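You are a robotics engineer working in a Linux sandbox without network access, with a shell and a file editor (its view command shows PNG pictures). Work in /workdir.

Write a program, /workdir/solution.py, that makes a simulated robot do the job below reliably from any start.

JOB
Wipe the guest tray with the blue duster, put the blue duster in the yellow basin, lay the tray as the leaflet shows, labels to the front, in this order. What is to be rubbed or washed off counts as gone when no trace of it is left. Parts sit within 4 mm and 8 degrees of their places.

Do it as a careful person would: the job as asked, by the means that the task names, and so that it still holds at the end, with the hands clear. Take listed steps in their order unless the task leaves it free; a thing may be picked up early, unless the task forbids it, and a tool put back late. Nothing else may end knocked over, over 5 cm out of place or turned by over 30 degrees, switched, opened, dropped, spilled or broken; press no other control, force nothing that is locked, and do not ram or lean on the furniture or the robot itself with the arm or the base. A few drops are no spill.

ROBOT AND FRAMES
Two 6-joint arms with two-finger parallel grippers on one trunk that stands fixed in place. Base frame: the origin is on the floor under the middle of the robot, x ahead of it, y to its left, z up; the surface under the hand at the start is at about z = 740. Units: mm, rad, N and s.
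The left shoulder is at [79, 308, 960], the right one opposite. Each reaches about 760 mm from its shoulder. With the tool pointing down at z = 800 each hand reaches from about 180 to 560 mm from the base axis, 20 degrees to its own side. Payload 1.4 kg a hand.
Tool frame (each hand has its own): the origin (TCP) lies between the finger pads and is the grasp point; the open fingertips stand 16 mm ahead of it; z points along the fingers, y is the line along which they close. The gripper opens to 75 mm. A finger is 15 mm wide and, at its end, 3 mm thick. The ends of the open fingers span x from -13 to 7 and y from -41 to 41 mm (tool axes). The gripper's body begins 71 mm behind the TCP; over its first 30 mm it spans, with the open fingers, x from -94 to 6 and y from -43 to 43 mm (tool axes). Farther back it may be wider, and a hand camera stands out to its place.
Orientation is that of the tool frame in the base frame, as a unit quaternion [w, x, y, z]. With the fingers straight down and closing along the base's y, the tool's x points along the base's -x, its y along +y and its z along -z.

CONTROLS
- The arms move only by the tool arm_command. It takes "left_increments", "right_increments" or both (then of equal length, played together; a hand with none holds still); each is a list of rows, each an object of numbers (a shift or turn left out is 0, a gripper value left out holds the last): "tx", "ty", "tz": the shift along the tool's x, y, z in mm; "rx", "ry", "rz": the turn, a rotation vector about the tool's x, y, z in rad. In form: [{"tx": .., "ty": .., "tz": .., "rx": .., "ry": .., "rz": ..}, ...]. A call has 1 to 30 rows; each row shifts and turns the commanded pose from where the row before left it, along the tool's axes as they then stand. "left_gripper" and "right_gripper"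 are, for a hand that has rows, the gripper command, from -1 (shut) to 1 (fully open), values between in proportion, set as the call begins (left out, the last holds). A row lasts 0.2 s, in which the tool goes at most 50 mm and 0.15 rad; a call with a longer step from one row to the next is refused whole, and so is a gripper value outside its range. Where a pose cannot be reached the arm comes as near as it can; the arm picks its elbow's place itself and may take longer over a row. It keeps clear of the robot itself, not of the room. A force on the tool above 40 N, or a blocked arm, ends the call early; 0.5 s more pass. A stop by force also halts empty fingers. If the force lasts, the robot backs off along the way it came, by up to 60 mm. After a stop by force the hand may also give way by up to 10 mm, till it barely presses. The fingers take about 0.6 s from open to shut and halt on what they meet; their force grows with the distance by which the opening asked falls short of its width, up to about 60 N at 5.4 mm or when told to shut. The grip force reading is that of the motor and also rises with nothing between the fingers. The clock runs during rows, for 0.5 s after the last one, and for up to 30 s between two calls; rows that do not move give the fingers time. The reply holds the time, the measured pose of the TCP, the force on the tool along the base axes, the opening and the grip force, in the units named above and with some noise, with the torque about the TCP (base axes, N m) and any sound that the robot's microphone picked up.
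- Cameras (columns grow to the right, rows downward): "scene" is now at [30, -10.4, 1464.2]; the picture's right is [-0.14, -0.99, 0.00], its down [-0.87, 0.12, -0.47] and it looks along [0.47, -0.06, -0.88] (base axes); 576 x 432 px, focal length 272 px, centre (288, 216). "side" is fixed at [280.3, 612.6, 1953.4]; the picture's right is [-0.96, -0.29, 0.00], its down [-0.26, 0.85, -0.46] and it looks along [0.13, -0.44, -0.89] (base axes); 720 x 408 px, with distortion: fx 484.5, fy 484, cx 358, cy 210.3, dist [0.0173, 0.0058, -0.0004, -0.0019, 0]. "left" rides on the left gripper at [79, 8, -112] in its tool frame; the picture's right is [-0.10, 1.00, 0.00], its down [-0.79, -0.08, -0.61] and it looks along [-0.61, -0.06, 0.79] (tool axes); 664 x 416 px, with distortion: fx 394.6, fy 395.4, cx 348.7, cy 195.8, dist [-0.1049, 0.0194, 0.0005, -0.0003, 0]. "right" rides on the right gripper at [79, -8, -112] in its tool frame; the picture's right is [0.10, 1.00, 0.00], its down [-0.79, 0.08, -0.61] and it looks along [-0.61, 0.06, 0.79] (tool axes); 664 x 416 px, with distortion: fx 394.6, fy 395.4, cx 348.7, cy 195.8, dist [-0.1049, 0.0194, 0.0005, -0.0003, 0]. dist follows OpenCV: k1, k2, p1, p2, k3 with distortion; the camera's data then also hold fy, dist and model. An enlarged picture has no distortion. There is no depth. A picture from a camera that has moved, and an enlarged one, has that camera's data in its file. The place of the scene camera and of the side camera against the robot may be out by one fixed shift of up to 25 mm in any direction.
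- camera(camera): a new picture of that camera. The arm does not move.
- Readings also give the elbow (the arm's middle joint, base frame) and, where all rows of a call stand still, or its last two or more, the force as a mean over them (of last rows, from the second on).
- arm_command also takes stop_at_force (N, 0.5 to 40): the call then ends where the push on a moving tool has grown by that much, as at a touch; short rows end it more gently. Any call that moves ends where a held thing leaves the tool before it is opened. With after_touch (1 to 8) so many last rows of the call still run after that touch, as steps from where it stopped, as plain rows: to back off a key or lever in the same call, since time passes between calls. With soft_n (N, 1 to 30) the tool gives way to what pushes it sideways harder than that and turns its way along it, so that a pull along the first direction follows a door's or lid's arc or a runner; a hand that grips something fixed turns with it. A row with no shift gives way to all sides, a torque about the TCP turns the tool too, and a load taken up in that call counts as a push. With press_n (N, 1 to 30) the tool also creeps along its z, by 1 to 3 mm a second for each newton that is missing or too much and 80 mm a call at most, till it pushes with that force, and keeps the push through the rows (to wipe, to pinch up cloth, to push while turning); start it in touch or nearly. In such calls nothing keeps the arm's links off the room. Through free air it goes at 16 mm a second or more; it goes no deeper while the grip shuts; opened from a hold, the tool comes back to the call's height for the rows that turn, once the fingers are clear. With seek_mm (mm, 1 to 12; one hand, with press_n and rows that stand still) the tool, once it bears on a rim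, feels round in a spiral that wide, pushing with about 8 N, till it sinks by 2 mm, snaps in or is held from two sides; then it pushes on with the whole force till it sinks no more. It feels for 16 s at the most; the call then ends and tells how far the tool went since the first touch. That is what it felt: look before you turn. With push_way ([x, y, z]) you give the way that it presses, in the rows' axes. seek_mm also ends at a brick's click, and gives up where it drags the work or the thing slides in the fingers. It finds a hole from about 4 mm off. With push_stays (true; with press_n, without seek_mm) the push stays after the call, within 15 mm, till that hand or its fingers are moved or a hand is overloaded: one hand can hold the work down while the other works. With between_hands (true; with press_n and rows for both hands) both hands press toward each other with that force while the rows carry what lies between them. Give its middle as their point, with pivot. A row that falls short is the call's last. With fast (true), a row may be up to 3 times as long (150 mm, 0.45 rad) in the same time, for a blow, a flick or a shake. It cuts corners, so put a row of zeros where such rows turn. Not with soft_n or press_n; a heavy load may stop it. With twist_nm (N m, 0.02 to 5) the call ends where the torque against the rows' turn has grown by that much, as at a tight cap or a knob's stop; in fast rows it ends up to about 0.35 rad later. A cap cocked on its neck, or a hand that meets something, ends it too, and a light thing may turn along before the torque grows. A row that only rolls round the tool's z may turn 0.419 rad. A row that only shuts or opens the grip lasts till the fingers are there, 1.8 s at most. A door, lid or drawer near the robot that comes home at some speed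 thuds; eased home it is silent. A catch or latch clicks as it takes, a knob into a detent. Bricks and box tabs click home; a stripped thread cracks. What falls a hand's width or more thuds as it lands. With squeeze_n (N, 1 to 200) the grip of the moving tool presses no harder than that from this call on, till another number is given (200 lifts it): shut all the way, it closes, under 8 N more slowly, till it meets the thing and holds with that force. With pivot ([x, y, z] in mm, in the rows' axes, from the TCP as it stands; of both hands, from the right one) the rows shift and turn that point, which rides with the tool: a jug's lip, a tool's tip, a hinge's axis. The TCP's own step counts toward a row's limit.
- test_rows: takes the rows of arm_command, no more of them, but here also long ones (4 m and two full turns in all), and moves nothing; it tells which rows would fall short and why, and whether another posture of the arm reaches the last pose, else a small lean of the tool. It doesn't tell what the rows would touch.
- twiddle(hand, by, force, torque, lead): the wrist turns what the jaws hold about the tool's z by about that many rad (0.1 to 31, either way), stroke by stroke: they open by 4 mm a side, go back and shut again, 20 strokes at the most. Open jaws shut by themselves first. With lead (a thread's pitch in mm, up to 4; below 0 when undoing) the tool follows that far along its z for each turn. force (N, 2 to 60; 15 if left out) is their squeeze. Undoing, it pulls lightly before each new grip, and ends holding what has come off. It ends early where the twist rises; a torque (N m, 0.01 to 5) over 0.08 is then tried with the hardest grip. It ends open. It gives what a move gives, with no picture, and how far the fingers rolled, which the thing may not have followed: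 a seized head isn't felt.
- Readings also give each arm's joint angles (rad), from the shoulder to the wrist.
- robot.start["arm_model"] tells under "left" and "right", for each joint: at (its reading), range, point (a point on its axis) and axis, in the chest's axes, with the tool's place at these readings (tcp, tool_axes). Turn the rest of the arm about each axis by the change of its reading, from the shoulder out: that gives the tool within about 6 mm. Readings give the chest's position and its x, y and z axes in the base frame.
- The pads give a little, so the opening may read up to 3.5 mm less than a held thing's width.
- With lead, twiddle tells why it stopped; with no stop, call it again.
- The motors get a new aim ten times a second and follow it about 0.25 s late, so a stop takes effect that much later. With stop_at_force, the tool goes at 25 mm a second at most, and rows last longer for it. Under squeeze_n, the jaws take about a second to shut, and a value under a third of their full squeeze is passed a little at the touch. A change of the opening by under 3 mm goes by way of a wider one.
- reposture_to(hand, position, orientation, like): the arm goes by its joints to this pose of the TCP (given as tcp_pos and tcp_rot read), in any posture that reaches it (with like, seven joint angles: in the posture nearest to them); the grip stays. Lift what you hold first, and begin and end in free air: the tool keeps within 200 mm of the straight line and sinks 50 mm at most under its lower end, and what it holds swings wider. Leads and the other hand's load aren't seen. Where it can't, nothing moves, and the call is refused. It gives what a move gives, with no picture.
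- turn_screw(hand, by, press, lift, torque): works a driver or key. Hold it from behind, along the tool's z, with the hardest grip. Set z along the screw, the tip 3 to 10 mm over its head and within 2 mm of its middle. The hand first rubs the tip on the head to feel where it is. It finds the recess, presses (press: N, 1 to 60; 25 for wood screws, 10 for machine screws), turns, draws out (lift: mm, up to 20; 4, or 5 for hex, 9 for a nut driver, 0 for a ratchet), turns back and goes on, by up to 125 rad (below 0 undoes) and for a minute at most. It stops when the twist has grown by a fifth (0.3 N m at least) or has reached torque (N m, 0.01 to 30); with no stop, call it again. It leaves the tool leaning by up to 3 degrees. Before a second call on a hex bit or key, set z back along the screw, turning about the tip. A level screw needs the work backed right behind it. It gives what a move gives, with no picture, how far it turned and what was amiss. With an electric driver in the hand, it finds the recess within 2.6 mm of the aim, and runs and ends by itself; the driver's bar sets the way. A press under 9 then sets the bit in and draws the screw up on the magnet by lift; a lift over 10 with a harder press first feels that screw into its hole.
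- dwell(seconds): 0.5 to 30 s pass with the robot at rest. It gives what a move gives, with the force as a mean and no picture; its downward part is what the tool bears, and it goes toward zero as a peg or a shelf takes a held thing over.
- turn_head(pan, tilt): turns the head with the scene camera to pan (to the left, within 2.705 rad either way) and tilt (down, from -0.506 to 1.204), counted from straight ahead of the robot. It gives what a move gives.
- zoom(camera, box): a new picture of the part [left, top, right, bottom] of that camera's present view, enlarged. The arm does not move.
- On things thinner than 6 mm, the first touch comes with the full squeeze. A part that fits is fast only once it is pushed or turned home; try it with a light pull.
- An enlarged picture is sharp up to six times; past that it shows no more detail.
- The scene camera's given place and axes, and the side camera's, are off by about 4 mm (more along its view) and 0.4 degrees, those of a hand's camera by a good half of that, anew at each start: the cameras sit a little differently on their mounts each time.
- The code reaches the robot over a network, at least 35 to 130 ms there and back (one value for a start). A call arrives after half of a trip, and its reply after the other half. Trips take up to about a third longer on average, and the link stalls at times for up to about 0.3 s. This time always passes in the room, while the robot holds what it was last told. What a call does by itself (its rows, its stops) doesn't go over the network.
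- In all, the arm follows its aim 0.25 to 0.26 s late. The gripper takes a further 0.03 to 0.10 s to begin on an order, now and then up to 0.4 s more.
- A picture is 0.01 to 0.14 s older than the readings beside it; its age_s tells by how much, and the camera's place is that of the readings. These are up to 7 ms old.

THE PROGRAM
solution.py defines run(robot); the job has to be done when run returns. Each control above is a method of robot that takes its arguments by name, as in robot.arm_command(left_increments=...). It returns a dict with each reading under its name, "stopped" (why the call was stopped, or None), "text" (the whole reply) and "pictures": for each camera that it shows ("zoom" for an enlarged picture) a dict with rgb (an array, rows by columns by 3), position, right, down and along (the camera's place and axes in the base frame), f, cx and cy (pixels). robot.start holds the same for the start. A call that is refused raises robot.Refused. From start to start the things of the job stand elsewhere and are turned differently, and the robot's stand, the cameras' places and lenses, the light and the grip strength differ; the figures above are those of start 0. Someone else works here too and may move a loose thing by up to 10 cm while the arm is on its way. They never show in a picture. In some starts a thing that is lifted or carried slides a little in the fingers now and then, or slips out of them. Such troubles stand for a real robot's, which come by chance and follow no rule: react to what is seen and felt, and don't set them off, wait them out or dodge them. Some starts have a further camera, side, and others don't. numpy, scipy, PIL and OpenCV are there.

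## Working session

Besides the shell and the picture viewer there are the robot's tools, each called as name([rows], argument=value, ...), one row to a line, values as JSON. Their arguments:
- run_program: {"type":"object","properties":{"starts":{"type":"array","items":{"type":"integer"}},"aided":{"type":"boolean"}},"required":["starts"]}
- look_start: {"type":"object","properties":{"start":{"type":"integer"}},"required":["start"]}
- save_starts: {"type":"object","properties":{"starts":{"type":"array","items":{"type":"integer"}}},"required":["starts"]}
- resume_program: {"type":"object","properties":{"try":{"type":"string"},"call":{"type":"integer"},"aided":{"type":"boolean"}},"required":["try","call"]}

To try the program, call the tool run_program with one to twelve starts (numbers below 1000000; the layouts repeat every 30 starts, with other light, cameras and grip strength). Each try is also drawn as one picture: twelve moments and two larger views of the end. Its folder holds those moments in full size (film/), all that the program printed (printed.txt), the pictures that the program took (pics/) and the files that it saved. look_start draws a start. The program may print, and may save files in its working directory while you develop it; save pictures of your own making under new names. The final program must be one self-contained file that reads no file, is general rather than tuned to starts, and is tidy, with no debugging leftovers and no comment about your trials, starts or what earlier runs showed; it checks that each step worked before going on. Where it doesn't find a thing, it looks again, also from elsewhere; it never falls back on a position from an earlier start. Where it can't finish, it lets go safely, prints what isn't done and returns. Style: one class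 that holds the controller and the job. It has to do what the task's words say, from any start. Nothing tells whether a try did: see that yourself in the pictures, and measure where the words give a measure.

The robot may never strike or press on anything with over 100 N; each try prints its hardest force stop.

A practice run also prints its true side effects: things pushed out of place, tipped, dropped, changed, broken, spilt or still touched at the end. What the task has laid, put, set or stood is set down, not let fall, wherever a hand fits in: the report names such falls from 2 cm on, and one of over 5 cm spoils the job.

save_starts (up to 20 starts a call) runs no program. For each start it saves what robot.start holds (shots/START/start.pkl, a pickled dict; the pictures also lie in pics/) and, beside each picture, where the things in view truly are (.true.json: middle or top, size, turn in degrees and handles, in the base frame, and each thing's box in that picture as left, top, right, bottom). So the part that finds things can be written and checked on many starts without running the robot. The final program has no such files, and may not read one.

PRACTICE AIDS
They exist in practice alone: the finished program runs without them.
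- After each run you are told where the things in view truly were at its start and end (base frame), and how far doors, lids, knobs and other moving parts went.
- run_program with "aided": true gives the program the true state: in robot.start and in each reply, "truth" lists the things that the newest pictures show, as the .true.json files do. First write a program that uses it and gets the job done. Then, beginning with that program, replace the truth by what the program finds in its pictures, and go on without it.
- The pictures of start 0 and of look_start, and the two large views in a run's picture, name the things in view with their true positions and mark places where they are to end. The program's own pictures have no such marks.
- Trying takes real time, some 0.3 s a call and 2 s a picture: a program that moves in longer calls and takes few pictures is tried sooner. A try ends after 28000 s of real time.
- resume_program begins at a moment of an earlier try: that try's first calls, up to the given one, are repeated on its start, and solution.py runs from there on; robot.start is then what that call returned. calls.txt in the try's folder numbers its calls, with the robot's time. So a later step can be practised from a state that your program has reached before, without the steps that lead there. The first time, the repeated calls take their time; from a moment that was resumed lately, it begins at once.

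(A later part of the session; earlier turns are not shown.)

```bash
cd /workdir; sed -n 92,118p dev/ctl_lay.py; cat dev/vision.py
```

```text
    @staticmethod
    def aim(thing, move):
        """The move's target, after what has since been seen of the thing's holder and label."""
        if move.kind != "lay":
            return move.target
        home, turns = home_pose(thing), label_turns(thing)
        return home @ pose(rz(turns[0] if len(turns) == 1 else heading(inv(home) @ move.target)))

    def height(self, arm, move):
        """How far the held thing is above its seat."""
        return (true_tool(arm) @ arm.grip - self.aim(arm.held, move))[2, 3]

    def enter(self, arm, move, poses):
        """Leads the held thing into its close-fitting place along these poses, which count from its seat."""
        def tools():
            return self.aim(arm.held, move) @ poses @ inv(arm.grip)

        self.lower(arm, tools()[0])
        if not self.inspect(arm, move):
            return False
        self.settle(arm, tools()[0], arm.grip[:3, 3], tolerances(1.5, 1.5, 0.04, 0.025), 3)
        path = np.vstack([tool_line(a, b, 4.0, 0.04) for a, b in zip(tools(), tools()[1:])])
        self.follow(arm, [reachable_part(arm, path)], 30.0, free=False)
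        return True

    def insert(self, arm, move):
# ---------------------------------------------------------------- pictures

def make_view(picture, T):
    """A picture with its camera's pose; its blinds are the parts of the robot that hide things in it."""
    rgb = picture["rgb"].astype(np.float32)
    return Record(rgb=rgb, smooth=cv2.GaussianBlur(rgb, (0, 0), 0.7), T=T, f=picture["f"], blinds=[PLATE],
                  centre=np.array([picture["cx"], picture["cy"]]) - 0.5)


def given_pose(picture):
    return squared(pose(np.c_[picture["right"], picture["down"], picture["along"]], picture["position"]))


def project(view, points):
    local = (points - view.T[:3, 3]) @ view.T[:3, :3]
    depth = np.maximum(local[..., 2], 1.0)
    return view.centre + view.f * local[..., :2] / depth[..., None], depth


def on_level(view, pixels, z):
    """Where the rays through these pixels meet the level z."""
    pixels = np.asarray(pixels, float)
    rays = np.concatenate([(pixels - view.centre) / view.f, np.ones_like(pixels[..., :1])], -1)
    rays = rays @ view.T[:3, :3].T
    return view.T[:3, 3] + rays * ((z - view.T[2, 3]) / rays[..., 2:])


def in_frame(view, pixels, margin=2):
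    size = np.array(view.rgb.shape[1::-1])
    return ((pixels > margin) & (pixels < size - 1 - margin)).all(-1)


def sample(image, pixels):
    """Interpolated image values at a two-dimensional array of pixel positions."""
    pixels = pixels.astype(np.float32)
    return np.concatenate([cv2.remap(image, pixels[k:k + 30000], None, cv2.INTER_LINEAR,
                                     borderMode=cv2.BORDER_REPLICATE)
                           for k in range(0, len(pixels), 30000)])


def hidden(eye, points, screen, T, margin):
    """Which points lie behind or in the convex screen (grown by the margin) that stands at T."""
    middle, rays = apply(T, screen.middle) - eye, points - eye
    near = middle @ middle - (rays @ middle) ** 2 / dot(rays, rays) < (screen.radius + 2 * abs(margin)) ** 2
    if near.any():
        start = screen.planes[:, :3] @ apply(inv(T), eye) + screen.planes[:, 3] - margin
        rate = rays[near] @ T[:3, :3] @ screen.planes[:, :3].T
        cross = -start / np.where(np.abs(rate) < 1e-9, 1e-9, rate)
        enter = np.where(rate < 0, cross, 0).max(1)
        near[near] = enter < np.minimum(np.where(rate >= 0, cross, 1).min(1), 1)
    return near


def contour(shape, T, eye):
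    """Points and tangents of the edges that a shape at T shows to an eye."""
    eye = apply(inv(T), eye)
    edges = shape.edges
    points, tangents, first, second = (edges[:, k:k + 3] for k in (0, 3, 6, 9))
    sight = unit(eye - points)
    a, b = dot(first, sight) > 0, dot(second, sight) > 0
    middle = unit(first + second)
    across = unit(np.cross(tangents, sight))
    across *= np.sign(dot(across, middle))[:, None]
    points = points + edges[:, 12:13] * np.where((a & b)[:, None], middle, across)
    shown = (a & (edges[:, 13] == 0) | b) & ~(a & b & (edges[:, 12] > 1.6))
    points, tangents = [points[shown]], [tangents[shown]]
    z, radius, slope = shape.wall.T
    cosine = (radius + slope * (eye[2] - z)) / max(np.hypot(*eye[:2]), 1e-6)
    z, radius, slope, cosine = (v[np.abs(cosine) < 0.98] for v in (z, radius, slope, cosine))
    for side in (-1, 1):
        angle = np.arctan2(eye[1], eye[0]) + side * np.arccos(cosine)
        c, s = np.cos(angle), np.sin(angle)
        points.append(np.c_[radius * c, radius * s, z])
        tangents.append(unit(np.c_[slope * c, slope * s, np.ones_like(z)]))
    points, tangents = np.vstack(points), np.vstack(tangents)
    for screen in shape.screens:
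        shown = ~hidden(eye, points, screen, np.eye(4), -0.6)
        points, tangents = points[shown], tangents[shown]
    return apply(T, points), tangents @ T[:3, :3].T


def unobstructed(eye, points, owners, things):
    """Which points no thing hides; owners holds for each point the id of the thing it lies on."""
    shown = np.ones(len(points), bool)
    for thing in things:
        for screen in thing.shape.screens:
            shown &= (owners == id(thing)) | ~hidden(eye, points, screen, thing.T, thing.shape.halo)
    return shown


def visible_edges(view, things, screens):
    """The edges that the picture should show, each with the number of its thing."""
    eye = view.T[:3, 3]
    found = [contour(thing.shape, thing.T, eye) for thing in things]
    points, tangents = (np.vstack([f[k] for f in found]) for k in (0, 1))
    numbers = np.repeat(np.arange(len(things)), [len(f[0]) for f in found])
    pixels, depth = project(view, points)
    along = project(view, points + tangents)[0] - pixels
    keep = in_frame(view, pixels) & (depth > 30) & (np.linalg.norm(along, axis=1) * depth > 0.2 * view.f)
    if keep.any():
        keep[keep] = unobstructed(eye, points[keep], np.array([id(thing) for thing in things])[numbers[keep]], screens)
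    return Record(points=points[keep], pixels=pixels[keep], depth=depth[keep], numbers=numbers[keep],
                  normals=unit(along[keep])[:, ::-1] * [1, -1])


def edge_profiles(view, edges, reach):
    """How strongly the colour steps across each edge, at offsets from -reach to reach pixels."""
    offsets = np.arange(-reach - 1, reach + 2)[None, :, None]
    line = edges.pixels[:, None] + offsets * edges.normals[:, None]
    along = edges.normals[:, None, ::-1] * [1, -1]
    before, centre, after = (sample(view.smooth, line + k * along) for k in (-1.5, 0, 1.5))
    colour = (before + centre + after) / 3
    level = cv2.blur(colour.mean(-1), (5, 1))[:, 1:-1] + 20

    def size(step):
        grey = step.mean(-1, keepdims=True)
        return np.sqrt(grey[..., 0] ** 2 + 1.5 * ((step - grey) ** 2).sum(-1)) / level

    across, lengthwise = size(colour[:, 2:] - colour[:, :-2]), size((after - before)[:, 1:-1])
    return np.maximum(across - 0.5 * lengthwise, 0) * in_frame(view, line[:, 1:-1], 1)


def edge_peaks(profiles):
    """Saturated strength of each local maximum of the profiles, and its refined offset."""
    before, here, after = profiles[:, :-2], profiles[:, 1:-1], profiles[:, 2:]
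    peak = (here >= before) & (here > after)
    shift = 0.5 * (before - after) / np.minimum(before - 2 * here + after, -1e-6)
    offset = np.arange(here.shape[1]) - here.shape[1] // 2 + np.where(peak, shift, 0)
    rival = maximum_filter1d(here, 9, axis=1)
    return peak * here ** 2 / (here ** 2 + 0.05 ** 2) * np.sqrt(here / (rival + 1e-6)), offset


def edge_rates(view, edges, pivot):
    """Pixels that each edge moves across itself for a shift of, and a turn about, the pivot."""
    R = view.T[:3, :3]
    ray = (edges.pixels - view.centre) / view.f
    slope = np.c_[edges.normals, -dot(edges.normals, ray)] * (view.f / edges.depth)[:, None] @ R.T
    return np.c_[slope, np.cross(edges.points - pivot, slope)]


def reach_of(rates):
    """Pixels by which most edges move for a step as large as expected."""
    return np.percentile(np.linalg.norm(rates, axis=1), 80) if len(rates) > 12 else 0.0


def search_step(strength, rates, rng):
    """The step, in units of its prior spread, that puts the most edges on colour steps."""
    size, middle = rates.shape[1], strength.shape[1] // 2
    if reach_of(rates) < 1.5:
        return np.zeros(size)
    rows = rng.permutation(len(rates))[:65 * size]
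    strength, rates = strength[rows], rates[rows]
    extent = np.sqrt((rates ** 2).sum(1).mean())
    stiffness = rates.T @ rates / len(rates)
    steps = np.vstack([np.zeros(size), 1.2 * rng.standard_normal((40 * size ** 2, size))])
    for blur in np.geomspace(max(extent / 3, 1.5), 0.9, size + 1):
        blurred = strength.copy()
        for d in range(-int(3 * blur), int(3 * blur) + 1):
            blurred = np.maximum(blurred, np.roll(strength, d, 1) * np.exp(-0.5 * (d / blur) ** 2))
        blurred -= 0.7 * blurred.mean(1, keepdims=True)
        columns = np.clip(np.rint(steps @ rates.T).astype(int) + middle, 0, 2 * middle)
        scores = blurred[np.arange(len(rows)), columns].mean(1) - 0.024 * (steps ** 2).mean(1)
        best = steps[np.argsort(-scores)[:size ** 2]]
        jitter = np.linalg.cholesky(np.linalg.inv(stiffness / (0.4 * blur) ** 2 + 4 * np.eye(size)))
        steps = np.vstack([best, np.repeat(best, 25, 0) + rng.standard_normal((25 * len(best), size)) @ jitter.T])
    return best[0]


def refine_step(strength, offset, rates, noise, width, gone, step):
    """Improves a step, which adds to one gone before, by the colour steps next to the edges."""
    rows = np.arange(len(rates))
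    for _ in range(5):
        match = strength / (1 + ((offset - (rates @ step)[:, None]) / width) ** 2) ** 2
        column = match.argmax(1)
        weight = match[rows, column] / noise / 3
        certainty = rates.T @ (rates * weight[:, None]) + np.eye(len(step))
        step = np.linalg.solve(certainty, rates.T @ (weight * offset[rows, column]) - gone)
    return step, certainty


def level_spread(thing, shift):
    """The spread of sliding and turning for a thing whose ends may be off by a shift."""
    round_one = thing.shape.turns == ROUND and abs(thing.T[2, 2]) > 0.9
    return np.array([shift, shift, 1e-4 if round_one else shift / max(0.7 * thing.shape.radius, 40)])


def fit(view, things, screens, pivot, prior, loose=False):
    """Moves the things as one body until their edges lie on the picture's.

    The prior is the covariance of a shift of, and a turn about, the pivot. If they are loose, each
    may also slide and turn by itself as far as its doubt allows. The result holds the common step
    and what the picture tells of it (information), the share of the edges that was found (support),
    and for each thing its own pose, doubt, support and count of edges.
    """
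    rng = np.random.default_rng(0)
    root = np.linalg.cholesky(prior)
    moved = [Record(shape=thing.shape, T=thing.T) for thing in things]
    others = [s for s in screens if not any(s is thing for thing in things)]
    spreads = np.array([level_spread(thing, thing.doubt) for thing in things if loose]).reshape(-1, 3)
    gone = np.zeros(6 + spreads.size)
    result = Record(step=np.zeros(6), information=np.zeros((6, 6)), support=0.0, count=0, motion=np.eye(4),
                    each=[Record(T=thing.T, doubt=np.inf, support=0.0, count=0) for thing in things])
    for stage, scale, width in (("all", 1.0, 2.5), ("all", 0.25, 2.5), ("each", 1.0, 1.5), ("each", 0.0, 1.0)):
        edges = visible_edges(view, moved, moved + others)
        if len(edges.points) < 12:
            break
        rates = np.zeros((len(edges.points), len(gone)))
        rates[:, :6] = edge_rates(view, edges, pivot + result.step[:3]) @ root
        groups = [(edges.numbers >= 0, slice(0, 6))] if stage == "all" else []
        for k in np.unique(edges.numbers) if loose and stage == "each" else ():
            groups.append((edges.numbers == k, slice(6 + 3 * k, 9 + 3 * k)))
            rates[groups[-1]] = edge_rates(view, edges, middle_of(moved[k]))[groups[-1][0]][:, [0, 1, 5]] * spreads[k]
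        extent = scale * max((reach_of(rates[group]) for group in groups), default=0.0)
        strength, offset = edge_peaks(edge_profiles(view, edges, int(min(3 * extent, 120)) + 7))
        step = np.zeros(len(gone))
        for rows, columns in groups:
            step[columns] = scale * search_step(strength[rows], scale * rates[rows, columns], rng)
        noise = 0.5 ** 2 + (0.3 * view.f / edges.depth) ** 2
        step, certainty = refine_step(strength, offset, rates, noise, width, gone, step)
        gone += step
        found = (strength * np.exp(-(offset - (rates @ step)[:, None]) ** 2 / (4 * noise[:, None]))).max(1)
        left = np.linalg.inv(certainty)
        result.step, result.support, result.count = root @ gone[:6], found.mean(), len(found)
        result.information = np.linalg.inv(root @ left[:6, :6] @ root.T) - np.linalg.inv(prior)
        result.motion = twist(result.step, pivot)
        for k, (thing, copy, own) in enumerate(zip(things, moved, result.each)):
            if loose:
                x, y, turn = gone[6 + 3 * k:9 + 3 * k] * spreads[k]
                own.T = twist(np.array([x, y, 0, 0, 0, turn]), middle_of(thing)) @ thing.T
                own.doubt = thing.doubt * np.sqrt(np.diag(left)[6 + 3 * k:8 + 3 * k].max())
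            copy.T = result.motion @ own.T
            own.count = np.count_nonzero(edges.numbers == k)
            own.support = found[edges.numbers == k].sum() / max(own.count, 1)
    return result
```

```bash
cd /workdir; cat dev/parts.py; cat dev/shapes.py
```

```text
# ---------------------------------------------------------------- the things of the job

ROUND, HALF_TURN, ONE_WAY = 24, 2, 1
ON_FACE, ON_SIDE, ON_HEAD = rx(np.pi / 2), ry(np.pi / 2), rx(np.pi)


def make_shape(edges, solids, screens=(), wall=(), pinches=(), turns=HALF_TURN, tumbles=(),
               floor=0.0, squeeze=20.0, lead=None, crisp=0.8, tinted=lambda points: True, face=None):
    """Turns is how often the outline repeats in a full turn, tumbles how it lies when tipped over.

    Floor is the height at which it carries what is put into it, lead how it enters its own place
    if that fits closely, crisp the share of its edges that a picture can be expected to show,
    tinted tells where it has its main colour, and face holds the lines of its flat label as boxes.
    """
    skin = np.vstack([surface(body) for body in solids])
    rests = [pose(R) for R in (np.eye(3), *tumbles)]
    middle = (skin[:, :3].min(0) + skin[:, :3].max(0)) / 2
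    for rest in rests:
        rest[:3, 3] = -np.r_[apply(rest, middle)[:2], apply(rest, skin[:, :3])[:, 2].min()]
    matter = np.r_[skin[:, :3], (skin[:, :3] + middle) / 2, np.vstack(edges)[:, :3]]
    matter = matter[np.min([distance(matter, body, np.eye(4)) for body in solids], axis=0) < 1]
    return Record(edges=np.vstack(edges), wall=lathe(wall), screens=list(screens), halo=1.0, matter=matter,
                  solids=solids, skin=skin, tinted=np.ones(len(skin), bool) & tinted(skin[:, :3]),
                  middle=middle, radius=np.linalg.norm(skin[:, :3] - middle, axis=1).max(),
                  height=skin[:, 2].max(), rests=rests, pinches=sum(pinches, []), turns=turns,
                  floor=floor, squeeze=squeeze, lead=lead, crisp=crisp, face=face)


def pinch(z, width, axis=None, cost=0.0, along=(0,), across=(0,)):
    """Places for the pads, which close along the thing's x (0), its y (1), its z (2), or any diameter."""
    ways = (rx(np.array([0.5, 1.5]) * np.pi) if axis == 2
            else rz(np.pi * (np.arange(24) / 12 if axis is None else np.array([0.5, 1.5]) - axis / 2)))
    return [Record(ways=ways, points=ways @ [x, y, 0] + z * UP, width=width, cost=cost + abs(x) / 40)
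            for x in along for y in across]


def leading(corner, lean, play, over=False):
    """A thing goes into, or over, its place leaning towards one corner, with that much play there."""
    way = np.sign(corner) if corner[0] != corner[1] else unit(np.array(corner))
    return Record(corner=np.r_[corner, 0], lean=np.r_[lean, 0], way=np.r_[-way if over else way, 0], play=play)


def tub(length, width, corner, height, wall, top, bottom, floor, **options):
    inner = max(corner - wall / 2, 0)
    edges = [brim(length, width, corner, height, 1, top), brim(length, width, corner, 0, -1, bottom),
             brim(length - 2 * wall, width - 2 * wall, inner, height, 1, top, inward=True)]
    solids = [solid(length, width, corner, 0, height, wall), solid(length, width, corner, 0, floor)]
    x, y = length / 2, width / 2
    sides = np.array([[(corner / 2 - x, x - corner / 2), (y - wall, y)],
                      [(x - wall, x), (corner / 2 - y, y - corner / 2)]])
    walls = [box(*(sign * spans), (bottom / 2, height - top / 2)) for sign in (-1, 1) for spans in sides]
    return make_shape(edges, solids, walls, floor=floor, **options)


def holder(width, height, holes, webs):
    pinches = [pinch(height / 2, width, 1, along=(0, -30, 30, -55, 55)), pinch(height / 2, height, 2, along=webs)]
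    return make_shape(block(192, width, height) + holes, [solid(192, width, 0, 0, height)],
                      [slab(192, width, height)], pinches=pinches, tumbles=[ON_FACE, ON_SIDE, ON_HEAD],
                      floor=5.0, squeeze=35.0, crisp=0.7)


def carton(height):
    pinches = [pinch(z, width, axis, cost + extra) for width, axis, cost in ((22, 1, 0), (45, 0, 0.4))
               for z, extra in ((height - 20, 0), (height - 10, 0.3), (height - 35, 0.6))]
    face = Record(frame=pose(ON_FACE, (0, -11, height - 25)), half=np.array([17.0, 17.0]),
                  boxes=[(-14.5, 14.5, 3.0, 8.0), (-6.5, 6.5, -8.7, -3.2)])
    return make_shape(block(45, 22, height), [solid(45, 22, 0, 0, height)], [slab(45, 22, height)],
                      pinches=pinches, tumbles=[ON_FACE, ON_SIDE, ON_HEAD], squeeze=15.0, face=face,
                      lead=leading((22.5, 11), (0.12, 0.17), 1.0))


def leaflet():
    lean = pose(rx(-0.533), (0, 0, 8))
    rim = brim(424, 294, 0, 0, rounding=0.0, step=8.0)
    board = lean @ pose(rx(np.pi / 2), (0, 0, 147))
    edges = np.c_[apply(board, rim[:, :3]), (rim[:, 3:12].reshape(-1, 3, 3) @ board[:3, :3].T).reshape(-1, 9),
                  rim[:, 12:]]
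    solids = [solid(424, 294, 0, -6, 0, frame=board), solid(424, 150, 0, 0, 6, frame=flat(0, 75, 0))]
    screen = convex(apply(board, box((-212, 212), (-147, 147), (-4, 0)).points))
    shape = make_shape([edges], solids, [screen], turns=ONE_WAY)
    shape.rests = [np.eye(4)]
    return shape


TRAY = tub(354, 258, 3, 20, 8.1, 2.4, 3.9, 4.0, crisp=0.7)
BASIN = tub(190.4, 170.4, 20.8, 27.9, 3, 1, 9.8, 4.0, crisp=0.7,
            tinted=lambda points: np.abs(points[:, :2]).max(1) > 70)
DISH = tub(86, 58, 10.5, 18, 3.9, 1.1, 4.2, 4.0, crisp=0.55, tumbles=[ON_FACE, ON_SIDE, ON_HEAD],
           pinches=[pinch(10, 58, 1, along=(0, -15, 15, -26, 26)), pinch(15, 4, 0, 2.0, (0, -10, 10), (-41, 41)),
                    pinch(15, 4, 1, 2.0, (0, -22, 22), (-27, 27))])
LEAFLET = leaflet()
STAND = holder(52, 24, [ring(37, 24, inward=True, x=x) for x in (-69, -23, 23, 69)], (0, -46, 46))
RACK = holder(40, 30, [brim(47, 24, 0, 30, inward=True, x=x) for x in (-60, 0, 60)], (-30, 30))
TALL_CARTON, SHORT_CARTON = carton(100), carton(75)
BOTTLE = make_shape(
    [ring(23.6, 95, rounding=0.9, step=3), ring(23.6, 81.5, facing=-1, step=3), ring(35, 70.4),
     ring(35, 0, facing=-1, rounding=3.7)],
    [solid(35, 35, 17.5, 0, 74), solid(23.6, 23.6, 11.8, 74, 95)],
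    [turned([(1, 17), (70.4, 17), (80.5, 11)]), turned([(81.5, 11.5), (94.5, 11.5)])],
    wall=[(3, 17.5), (70.4, 17.5)], turns=ROUND, tumbles=[ON_FACE],
    lead=leading((10, 10), (0.13, 0.13), 1.0),
    pinches=[pinch(57, 35), pinch(89.5, 23.6, cost=0.6), pinch(45, 35, cost=0.6)],
    tinted=lambda points: (np.abs(points[:, 2] - 43) > 16) & (np.hypot(points[:, 0], points[:, 1]) > 13))
SOAP = make_shape(
    block(58, 38, 22, 4.5) + [brim(56, 15, 0, 22, inward=True)], [solid(58, 38, 4.5, 0, 22)],
    [convex(np.r_[slab(52, 32, 22).points, slab(58, 38, 16).points + [0, 0, 3]])],
    pinches=[pinch(z, width, axis, (z - 14) / 10, along) for z in (14, 17.5)
             for width, axis, along in ((58, 0, (0, -8, 8)), (38, 1, (0, -16, 16)))],
    tumbles=[ON_FACE, ON_SIDE, ON_HEAD], crisp=0.7,
    tinted=lambda points: (np.abs(points[:, 1]) > 8) | (points[:, 2] < 20),
    face=Record(frame=flat(0, 0, 22), half=np.array([25.0, 5.5]),
                boxes=[(-22.5, -16.6, -2.2, 4), (-16, -2.4, -2.2, 2.7), (-2, 1, -2.2, 3.6), (3.3, 7.7, -2.2, 4),
                       (8, 22.7, -2.2, 2.7), (17.7, 20.2, -3.8, -2.2)]))
COASTER = make_shape(
    [ring(60, 16, rounding=1.9), ring(60, 0, facing=-1, rounding=3.2),
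     ring(51.9, 16, inward=True, rounding=0.8)], [solid(60, 60, 30, 0, 16, 5), solid(60, 60, 30, 0, 4)],
    wall=[(3, 30), (14, 30)],
    pinches=[pinch(8.5, 60), pinch(14, 60, cost=2.0), pinch(15, 6, None, 3.5, across=(-27, 27))],
    turns=ROUND, tumbles=[ON_HEAD, ON_FACE], floor=4.0, crisp=0.7)
GLASS = make_shape(
    [ring(53.6, 85), ring(49.6, 85, inward=True), ring(45.3, 0, facing=-1)],
    [solid(50, 50, 25, 0, 45), solid(53.6, 53.6, 26.8, 45, 85)], [turned([(0, 22), (84, 26)])],
    wall=[(0, 22.65), (85, 26.8)],
    pinches=[pinch(70, 53), pinch(50, 51, cost=0.8)], turns=ROUND, tumbles=[ON_FACE, ON_HEAD],
    floor=74.2, lead=leading((16, 16), (0.08, 0.08), 2.0), crisp=0.55)
COVER = make_shape(
    [ring(58.7, 15.8, rounding=1.0), ring(58.7, 0, facing=-1)], [solid(58.7, 58.7, 29.35, 0, 15.8)],
    [turned([(0, 29), (15.5, 29)])], wall=[(0, 29.35), (15, 29.35)], pinches=[pinch(8.5, 58.7)],
    turns=ROUND, tumbles=[ON_HEAD, ON_FACE], squeeze=9.0, lead=leading((20, 20), (0.14, 0.14), 1.2, over=True))
DUSTER = make_shape([np.zeros((0, 14))], [solid(100, 100, 10, 0, 18)], [slab(104, 104, 18)],
                    pinches=[pinch(11, 31, 0), pinch(11, 31, 1)], turns=4, squeeze=200.0)
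PLATE = Record(T=np.eye(4), shape=Record(
    solids=[solid(260, 850, 0, 600, 892, frame=flat(32, 0, 0))], middle=np.array([32.0, 0, 830]),
    radius=460.0, screens=[box((-98, 162), (-425, 425), (830, 892))], halo=8.0))

# Logarithms of red and of blue over green and of green itself, against the table; the last's spread.
COLOURS = {
    "table": (0.0, 0.0, -0.05, 0.22), "tray": (-0.01, 0.02, 0.58, 0.15), "white": (0.05, -0.055, 0.42, 0.3),
    "teak": (0.39, -0.5, -0.6, 0.55), "yellow": (0.21, -0.95, 0.0, 0.35), "green": (-0.46, -0.09, -0.1, 0.45),
    "pink": (0.28, -0.03, 0.0, 0.35), "sky": (-0.28, 0.28, -0.3, 0.4), "blue": (-0.21, 1.04, -0.9, 0.45),
    "slate": (-0.065, -0.02, -0.3, 0.3), "glass": (-0.11, -0.03, 0.1, 0.25)}

FIXTURES = [("tray", TRAY, "tray"), ("leaflet", LEAFLET, "white"), ("basin", BASIN, "yellow"),
            ("duster", DUSTER, "blue")]

# The leaflet, step by step: name, shape, colour, what it goes into, and where in that (right, back).
LAYOUT = [
    ("carton rack", RACK, "teak", "tray", (-58, 85)),
    ("bottle stand", STAND, "teak", "tray", (-58, 2)),
    ("soap dish", DISH, "slate", "tray", (-58, -75)),
    ("back coaster", COASTER, "teak", "tray", (118.5, 50)),
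    ("front coaster", COASTER, "teak", "tray", (118.5, -45)),
    ("vanity kit", SHORT_CARTON, "white", "carton rack", (0, 0)),
    ("shower cap", SHORT_CARTON, "sky", "carton rack", (60, 0)),
    ("dental kit", TALL_CARTON, "green", "carton rack", (-60, 0)),
    ("conditioner", BOTTLE, "white", "bottle stand", (-23, 0)),
    ("shower gel", BOTTLE, "green", "bottle stand", (23, 0)),
    ("shampoo", BOTTLE, "yellow", "bottle stand", (-69, 0)),
    ("body lotion", BOTTLE, "pink", "bottle stand", (69, 0)),
    ("soap", SOAP, "white", "soap dish", (0, 0)),
    ("back glass", GLASS, "glass", "back coaster", (0, 0)),
    ("front glass", GLASS, "glass", "front coaster", (0, 0)),
    ("back cover", COVER, "white", "back glass", (0, 0)),
    ("front cover", COVER, "white", "front glass", (0, 0))]
LAYOUT_STEPS = (5, 8, 12, 15, 17)


def make_things():
    """All things by name, as yet without a pose."""
    things = {}
    for name, shape, colour, *place in FIXTURES + LAYOUT:
        things[name] = Record(name=name, shape=shape, colour=colour, T=None, doubt=2.5,
                              tries=0, alarms=0, searches=0, lost_at=[], missed_at=[],
                              holder=things[place[0]] if place else None, spot=place[1] if place else None)
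        forget(things[name])
    return things


def middle_of(thing):
    return apply(thing.T, thing.shape.middle)


def lowest(shape, T):
    return apply(T, shape.skin[:, :3])[..., 2].min(-1)


def top_of(shape, T):
    return apply(T, shape.skin[:, :3])[:, 2].max()


def upright(T):
    return T[2, 2] > 0.95


def leans(T):
    return np.abs(T[2, :3]).max() < 0.9995


def base_of(part):
    """The part on the floor of the tray that is to carry a part, or else the part itself."""
    return base_of(part.holder) if part.holder.holder else part


def seat_in(thing, T):
    """Where the leaflet wants a thing whose holder stands at T, the latter turned to the front."""
    return T @ flat(*thing.spot, thing.holder.shape.floor)


def due_pose(thing):
    """The place that the leaflet gives to a thing, by the tray."""
    return seat_in(thing, due_pose(thing.holder)) if thing.holder else thing.T


def home_pose(thing):
    """The same by its holder, as that stands."""
    holder = thing.holder
    front = heading(due_pose(holder))
    turn = 0.0 if holder.shape.turns == ROUND else wrap(heading(holder.T) - front, np.pi)
    return seat_in(thing, flat(*holder.T[:3, 3], front + turn))
# ---------------------------------------------------------------- shapes
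# A shape stands on z = 0 with its front towards -y. Its edges are rows of point, tangent, the two
# adjoining normals, rounding radius and whether the edge is that of a hollow. Screens hide what is
# behind them; solids are kept clear of.

def outline(length, width, corner, step=4.0):
    """Points and outward normals round a rectangle with rounded corners (or a circle)."""
    points, normals = [], []
    half = np.array([length / 2 - corner, width / 2 - corner, 0])
    for k, signs in enumerate(([1, 1, 0], [-1, 1, 0], [-1, -1, 0], [1, -1, 0])):
        centre, after = half * signs, half * [-signs[1], signs[0], 0]
        count = int(np.ceil(corner * np.pi / 2 / step))
        for angle in (k + (np.arange(count) + 0.5) / max(count, 1)) * np.pi / 2:
            normals.append(rz(angle)[:, 0])
            points.append(centre + corner * normals[-1])
        count = int(np.linalg.norm(after - centre) / step)
        for share in (np.arange(count) + 0.5) / max(count, 1):
            normals.append(rz((k + 1) * np.pi / 2)[:, 0])
            points.append(centre + (after - centre) * share + corner * normals[-1])
    return np.array(points), np.array(normals)


def brim(length, width, corner, z, facing=1, rounding=0.0, inward=False, x=0.0, step=4.0):
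    """The edge between a wall and a level face that looks up (1) or down (-1)."""
    points, normals = outline(length, width, corner, step)
    normals = -normals if inward else normals
    level = np.tile(UP * facing, (len(points), 1))
    points = points + [x, 0, z] - rounding * (normals + level)
    return np.c_[points, np.cross(UP, normals), normals, level, np.tile([rounding, inward], (len(points), 1))]


def ring(diameter, z, **options):
    return brim(diameter, diameter, diameter / 2, z, **options)


def posts(length, width, low, high, rounding=0.0):
    """The four upright edges of a block."""
    return np.array([[sx * (length / 2 - rounding), sy * (width / 2 - rounding), z, *UP,
                      sx, 0, 0, 0, sy, 0, rounding, 0]
                     for sx in (-1, 1) for sy in (-1, 1) for z in np.arange(low + 2, high - 1, 4.0)])


def block(length, width, height, rounding=0.0):
    return [brim(length, width, rounding, height, 1, rounding),
            brim(length, width, rounding, 0, -1, rounding),
            posts(length, width, rounding, height - rounding, rounding)]


def lathe(profile):
    """Points on the wall of a turned body, whose outline depends on where it is seen from."""
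    rows = []
    for (z0, r0), (z1, r1) in zip(profile, profile[1:]):
        count = int(np.hypot(z1 - z0, r1 - r0) / 4)
        for share in (np.arange(count) + 0.5) / max(count, 1):
            rows.append([z0 + (z1 - z0) * share, r0 + (r1 - r0) * share, (r1 - r0) / (z1 - z0)])
    return np.array(rows).reshape(-1, 3)


def convex(points):
    points = np.array(points, float)
    middle = points.mean(0)
    return Record(points=points, planes=np.unique(ConvexHull(points).equations.round(5), axis=0),
                  middle=middle, radius=np.linalg.norm(points - middle, axis=1).max())


def box(x, y, z):
    return convex([[a, b, c] for a in x for b in y for c in z])


def slab(length, width, height):
    return box((-length / 2, length / 2), (-width / 2, width / 2), (0, height))


def turned(profile):
    angles = np.arange(20) * np.pi / 10
    return convex([[r * np.cos(a), r * np.sin(a), z] for z, r in profile for a in angles])


def solid(length, width, corner, low, high, wall=0.0, frame=np.eye(4)):
    """An upright prism with rounded corners; with a wall thickness, only its wall."""
    return Record(length=length, width=width, corner=corner, low=low, high=high, wall=wall, frame=frame)


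def distance(points, body, T):
    """How far points lie outside a solid of a thing at T."""
    local = apply(inv(T @ body.frame), points)
    x = np.abs(local[..., 0]) - body.length / 2 + body.corner
    y = np.abs(local[..., 1]) - body.width / 2 + body.corner
    side = np.hypot(np.maximum(x, 0), np.maximum(y, 0)) + np.minimum(np.maximum(x, y), 0) - body.corner
    if body.wall:
        side = np.maximum(side, -side - body.wall)
    level = np.maximum(local[..., 2] - body.high, body.low - local[..., 2])
    return np.hypot(np.maximum(side, 0), np.maximum(level, 0)) + np.minimum(np.maximum(side, level), 0)


def surface(body):
    """Rows of point and normal, spread over the outside of a solid."""
    height = body.high - body.low
    step = np.sqrt(body.length * body.width + (body.length + body.width) * height) / 7
    rim, normals = outline(body.length, body.width, body.corner, step)
    rows = [np.c_[rim + z * UP, normals]
            for z in np.linspace(body.low + 1, body.high - 1, int(height / step) + 2)]
    for share in (0.3, 0.65, 0.9):
        face = share * rim[::1 if share > 0.5 else 3]
        rows += [np.c_[face + z * UP, np.tile(facing * UP, (len(face), 1))]
                 for z, facing in ((body.low, -1), (body.high, 1))]
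    rows = np.vstack(rows)
    return np.c_[apply(body.frame, rows[:, :3]), rows[:, 3:] @ body.frame[:3, :3].T]
```

```bash
cd /workdir; cat dev/track.py; cat tmp/dish3.py; cat tmp/both.sh; cat tmp/dishe.py; grep -n "def forget" -A14 dev/*.py; grep -n "def arm_spheres" -B30 -A22 dev/arm.py
```

```text
# ---------------------------------------------------------------- where a hand truly is
# An arm's errors are learnt from its camera by a Kalman filter. They are: lasting offsets of the
# joints, offsets that fade as the arm moves on, the camera's seat, and the robot's stand.

LASTING, FADING, SEAT, STAND_ERROR = (slice(k, k + 6) for k in (0, 6, 12, 18))
FADING_SPREAD = np.array([2.0, 3.0, 3.0, 3.0, 3.0, 3.0]) / 1000
FIRST_ERRORS = np.r_[0, 0.004, [0] * 10, 0.8, 0, -1.1, 0, 0, 0, 3.5, 0, 3.3, 0, -0.0166, 0]
FIRST_DOUBT = spread(0.008, 0.007, 0.009, 0.033, 0.028, 0.035, *FADING_SPREAD, 2, 2, 3, *[0.004] * 3,
                     9, 7, 2.5, 0.003, 0.005, 0.005)
TABLE_MIDDLE = np.array([400.0, 0.0, TABLE])


def make_arm(name, start):
    side, q = SIDES[name], read_joints(start, name)
    read = tool_pose(side, q)
    return Record(name=name, side=side, q=q, command=read, in_step=False, sag=SAG.copy(),
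                  play=np.zeros(6), errors=FIRST_ERRORS.copy(), doubt=FIRST_DOUBT.copy(),
                  mount=inv(read) @ given_pose(start["pictures"][name]),
                  opening=FULL_OPENING, gap=FULL_OPENING, held=None, grip=None, parked=False, calibrated=False,
                  balked=[])


def note_joints(arm, q):
    keep = np.ones(24)
    keep[FADING] = np.exp(-np.linalg.norm(q - arm.q) / 1.5)
    arm.errors = arm.errors * keep
    arm.doubt = arm.doubt * np.outer(keep, keep) + FIRST_DOUBT * (1 - keep ** 2)
    arm.play = np.clip(arm.play - (q - arm.q), -BACKLASH, BACKLASH)
    arm.q = q


def slackened(arm):
    """Whether the fingers have closed further than on what they took."""
    return arm.held is not None and arm.gap < 0.8 * arm.width


def true_joints(arm, q=None):
    """The angles that the joints truly have at these readings, or at the present ones."""
    q = arm.q if q is None else q
    return q + arm.errors[LASTING] + arm.errors[FADING] + arm.play + bending(q)


def true_tool(arm, q=None):
    return twist(arm.errors[STAND_ERROR], TABLE_MIDDLE) @ tool_pose(arm.side, true_joints(arm, q))


def readings_for(arm, T, least_elbow=None):
    """The joint readings at which the tool truly has this pose, or each of these."""
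    angles = solve_joints(arm.side, inv(twist(arm.errors[STAND_ERROR], TABLE_MIDDLE)) @ T, least_elbow)
    q = 2 * angles - true_joints(arm, angles)
    return q + angles - true_joints(arm, q)


def camera_seat(arm):
    return twist(arm.errors[SEAT], arm.mount[:3, 3]) @ arm.mount


def carry_over(lever):
    """Turns a shift and turn about one point into those about a point that lies a lever away."""
    return np.block([[np.eye(3), np.cross(np.eye(3), lever).T], [np.zeros((3, 3)), np.eye(3)]])


def camera_rates(arm, pivot):
    """How the camera shifts and turns, about the pivot, with each of the arm's errors."""
    tool = true_tool(arm)
    joints = joint_rates(arm.side, true_joints(arm), pivot)
    seat = carry_over(pivot - apply(tool, arm.mount[:3, 3])) @ np.kron(np.eye(2), tool[:3, :3])
    return np.hstack([joints, joints, seat, carry_over(pivot - TABLE_MIDDLE)])


def learn(arm, rates, prior, step, information):
    """Takes in a measurement that has moved its prior by a step and adds this information."""
    gain = arm.doubt @ rates.T @ np.linalg.inv(prior)
    arm.errors = arm.errors + gain @ step
    arm.doubt = arm.doubt - gain @ (prior - np.linalg.inv(np.linalg.inv(prior) + information)) @ gain.T


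def locate_camera(arm, view, landmarks):
    """Fits the hand's picture to the things around, learns from it, and tells how well they agree.

    Where they do not, the fit is tried again with more doubt about what has been learnt.
    """
    view.T = true_tool(arm) @ camera_seat(arm)
    pivot = view.T[:3, 3] + 220 * view.T[:3, 2]
    rates, least, results = camera_rates(arm, pivot), 0.42, []
    for doubt in (arm.doubt, arm.doubt + 0.25 * FIRST_DOUBT):
        prior = rates @ doubt @ rates.T + spread(0.4, 0.4, 0.4, 0.002, 0.002, 0.002)
        result = fit(view, landmarks, view.screens, pivot, 2 * prior, loose=True)
        result.placed = result.support > least and result.count > 30
        if result.placed:
            arm.doubt = doubt
            learn(arm, rates, prior, -result.step, result.information)
            view.T = inv(result.motion) @ view.T
            return result
        results.append(result)
        if result.count < 120:
            break
        least = max(result.support + 0.2, 0.55)
    return results[0]


from reg import *
import copy
name='soap dish'; R={}
def variant(top=1.1,bot=4.2,inner=False,L=86,Wd=58,c=10.5,taper=0,post=False):
    sh=copy.copy(DISH); e=[brim(L,Wd,c,18,1,top),brim(L-taper,Wd-taper,c,0,-1,bot)]
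    if inner: e.append(brim(L-7.8,Wd-7.8,8.5,18,1,top,inward=True))
    sh.edges=np.vstack(e); return sh
V=dict(now=DISH,outer=variant(),outer17=variant(top=1.7),outer13=variant(top=1.3,bot=6))
rng=np.random.default_rng(0)
for s in sys.argv[1:]:
    for f,m,true in series('028',s):
        T=m['things'][name]; scene='scene' in f
        if name in true and 'tray' in true and T is not None and m.get('held')!=name and (scene or name in m.get('clarity',{})):
            e=(true[name].err-true['tray'].err)[:2]
            if not scene and 'soap' not in f and int(os.path.basename(f)[1:4])%3: continue
            if scene and int(os.path.basename(f)[1:4])%2: continue
            v,W,m,st=load_view(f); T0=shifted(T,np.r_[-e+rng.normal(0,2,2),0])
            for k,sh in V.items():
                t=Record(shape=sh,T=T0); scr=[x for x in v.screens if x is not W[name]]
                w=fit_level(v,t,scr,3.0); e2=e+(w.motion@T0-T)[:2,3]
                bad=fit_level(v,Record(shape=sh,T=shifted(T0,np.array([14.,11,0]))),scr,1.5)
                if w.count>20: R.setdefault((k,'scene' if scene else 'full' if share_shown(v,t,w)>0.7 else 'part'),[]).append((np.linalg.norm(e2),w.support,w.count,bad.support))
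for k,a in sorted(R.items()):
    a=np.array(a); print(*k,len(a),'err',np.percentile(a[:,0],[50,80,95]).round(1),'>2.5: %.2f'%(a[:,0]>2.5).mean(),'sup',(100*np.percentile(a[:,1],[2,10,50,90])).round(),'n',np.median(a[:,2]),'bad',(100*np.percentile(a[:,3],[50,90])).round())
#!/bin/bash
# usage: both.sh script n...   (splits the starts over two processes)
S=$1; shift; A=(); B=(); i=0
for n in "$@"; do if (( i % 2 == 0 )); then A+=($n); else B+=($n); fi; i=$((i+1)); done
/workdir/py ../tmp/$S "${A[@]}" > /tmp/o0.txt 2>&1 &
/workdir/py ../tmp/$S "${B[@]}" > /tmp/o1.txt 2>&1; wait
cat /tmp/o0.txt /tmp/o1.txt | sort -n -s -k1,1
from reg import *
name=sys.argv[1].replace('_',' '); A=[]
for s in sys.argv[2:]:
    out=[]; last=None
    for f,m,true in series('028',s):
        T=m['things'][name]; Ty=m['things']['tray']
        if name in true and 'tray' in true and T is not None and m.get('held')!=name and T[2,3]>742:
            e=(true[name].err-true['tray'].err*0)[:2]
            if 'tray' in true: e=(true[name].err-true['tray'].err)[:2]
            e=e@Ty[:2,:2]; c=m.get('clarity',{}).get(name)
            if c is not None: A.append(np.r_[e,c])
            if np.linalg.norm(e)>2.2 and (last is None or np.linalg.norm(e-last)>0.5): out.append(f"{os.path.basename(f)[1:-4][:14]}{e.round(1)}{'' if c is None else round(c,2)}")
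            last=e
    print(s,*out)
A=np.array(A); print(len(A),A.mean(0).round(2),A.std(0).round(2))
dev/debug.py:182:def forget(thing):
dev/debug.py-183-    if thing.T is not None:
dev/debug.py-184-        log("   FORGET", thing.name, thing.T[:3, 3].round())
dev/debug.py-185-    _forget(thing)
dev/debug.py-186-
dev/debug.py-187-
dev/debug.py-188-def read_label(view, thing, screens, in_row=False):
dev/debug.py-189-    _read_label(view, thing, screens, in_row)
dev/debug.py-190-    if thing.label is not None and (view.f < 600 or in_row):
dev/debug.py-191-        log("   label", thing.name, np.degrees(label_guess(thing)).round())
dev/debug.py-192-
dev/debug.py-193-
dev/debug.py-194-def find(view, maps, missing, known, *a):
dev/debug.py-195-    _find(view, maps, missing, known, *a)
dev/debug.py-196-    if missing:
--
dev/labels.py:164:def forget(thing):
dev/labels.py-165-    """Gives up a thing's pose, and with it what was known of its label."""
dev/labels.py-166-    if thing.T is not None:
dev/labels.py-167-        thing.lost_at.append(middle_of(thing))
dev/labels.py-168-    thing.last, thing.T = thing.T, None
dev/labels.py-169-    thing.label = np.zeros((2, 180)) if thing.shape is BOTTLE else np.zeros((2, 2)) if thing.shape.face else None
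123-    levels = (-70, -50, -40, -30, -15, 0, 16)
124-    return (np.interp(z, levels, (-97, -86, -62, -50, -35, -22, -6)),
125-            np.interp(z, levels, (28, 28, 25, 18, 10, 6, 3)))
126-
127-
128-def hand_spheres():
129-    """Spheres that fill the hand: x, y, z, radius, and which way each moves as the fingers open."""
130-    rows = []
131-    for z in (14.5, 9, 3, -4, -12, -21, -31, -42, -56):
132-        back, thickness = finger_section(z)
133-        radius = thickness / 2
134-        count = int((7 - back - thickness) / max(thickness, 6)) + 2
135-        for x in np.linspace(back + radius, 7 - radius, count):
136-            rows += [[x, side * radius, z, radius, side] for side in (-1, 1)]
137-    rows += [[x, y, -84, 15, 0] for x in np.linspace(-84, -6, 5) for y in (-30, -10, 10, 30)]
138-    rows += [[-44, 0, z, radius, 0] for z, radius in ((-115, 36), (-145, 38), (-172, 45))]
139-    rows += [[x, 0, -113, 9, 0] for x in (10, 27, 44, 61)]
140-    rows += [[79.5 + x, y, -113.5 + z, 8.5, 0] for y in (-13, 0, 13) for x, z in ((1, 6), (6, -1), (-1, -6), (-6, 1))]
141-    return np.array(rows)
142-
143-
144-HAND_SPHERES = hand_spheres()
145-
146-
147-def hand_points(opening):
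148-    """Middles of the hand's spheres in the tool frame, for one or many openings."""
149-    sideways = np.asarray(opening, float)[..., None] / 2 * HAND_SPHERES[:, 4]
150-    return HAND_SPHERES[:, :3] + sideways[..., None] * [0, 1, 0]
151-
152-
153:def arm_spheres(side, q, tool, opening):
154-    """Middles and radii of spheres that fill the hand, the wrist and the forearm."""
155-    points = chain(side, q)[0]
156-    shares = np.array([[0.0], [0.25], [0.5], [0.75]])
157-    fore = points[..., 3:4, :] + shares * (points[..., 2:3, :] - points[..., 3:4, :])
158-    return (np.concatenate([apply(tool, hand_points(opening)), points[..., 4:5, :], fore], -2),
159-            np.r_[HAND_SPHERES[:, 3], [45] * 5])
160-
161-
162-def body_gap(side, q, opening):
163-    """How far the hand stays from where the robot halts it, near the plate or the shoulder of its own body."""
164-    points = apply(tool_pose(side, q), hand_points(opening))
165-    plate = distance(points, solid(320, 856, 0, 600, 851), np.eye(4))
166-    shoulder = np.hypot(points[..., 0] - 60, points[..., 1] - 300 * side) - 66
167-    guards = 6 * np.abs(HAND_SPHERES[:, 4]) + 13 * (HAND_SPHERES[:, 0] > 70)
168-    return (np.minimum(plate, shoulder) - HAND_SPHERES[:, 3] - guards).min(-1)
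169-
170-
171-def hand_shape(opening):
172-    """The hand as something that hides things from a camera."""
173-    def section(z, side):
174-        back, thickness = finger_section(z)
175-        return [[x, side * (opening / 2 + y), z] for x in (7, back) for y in (0, thickness)]
```

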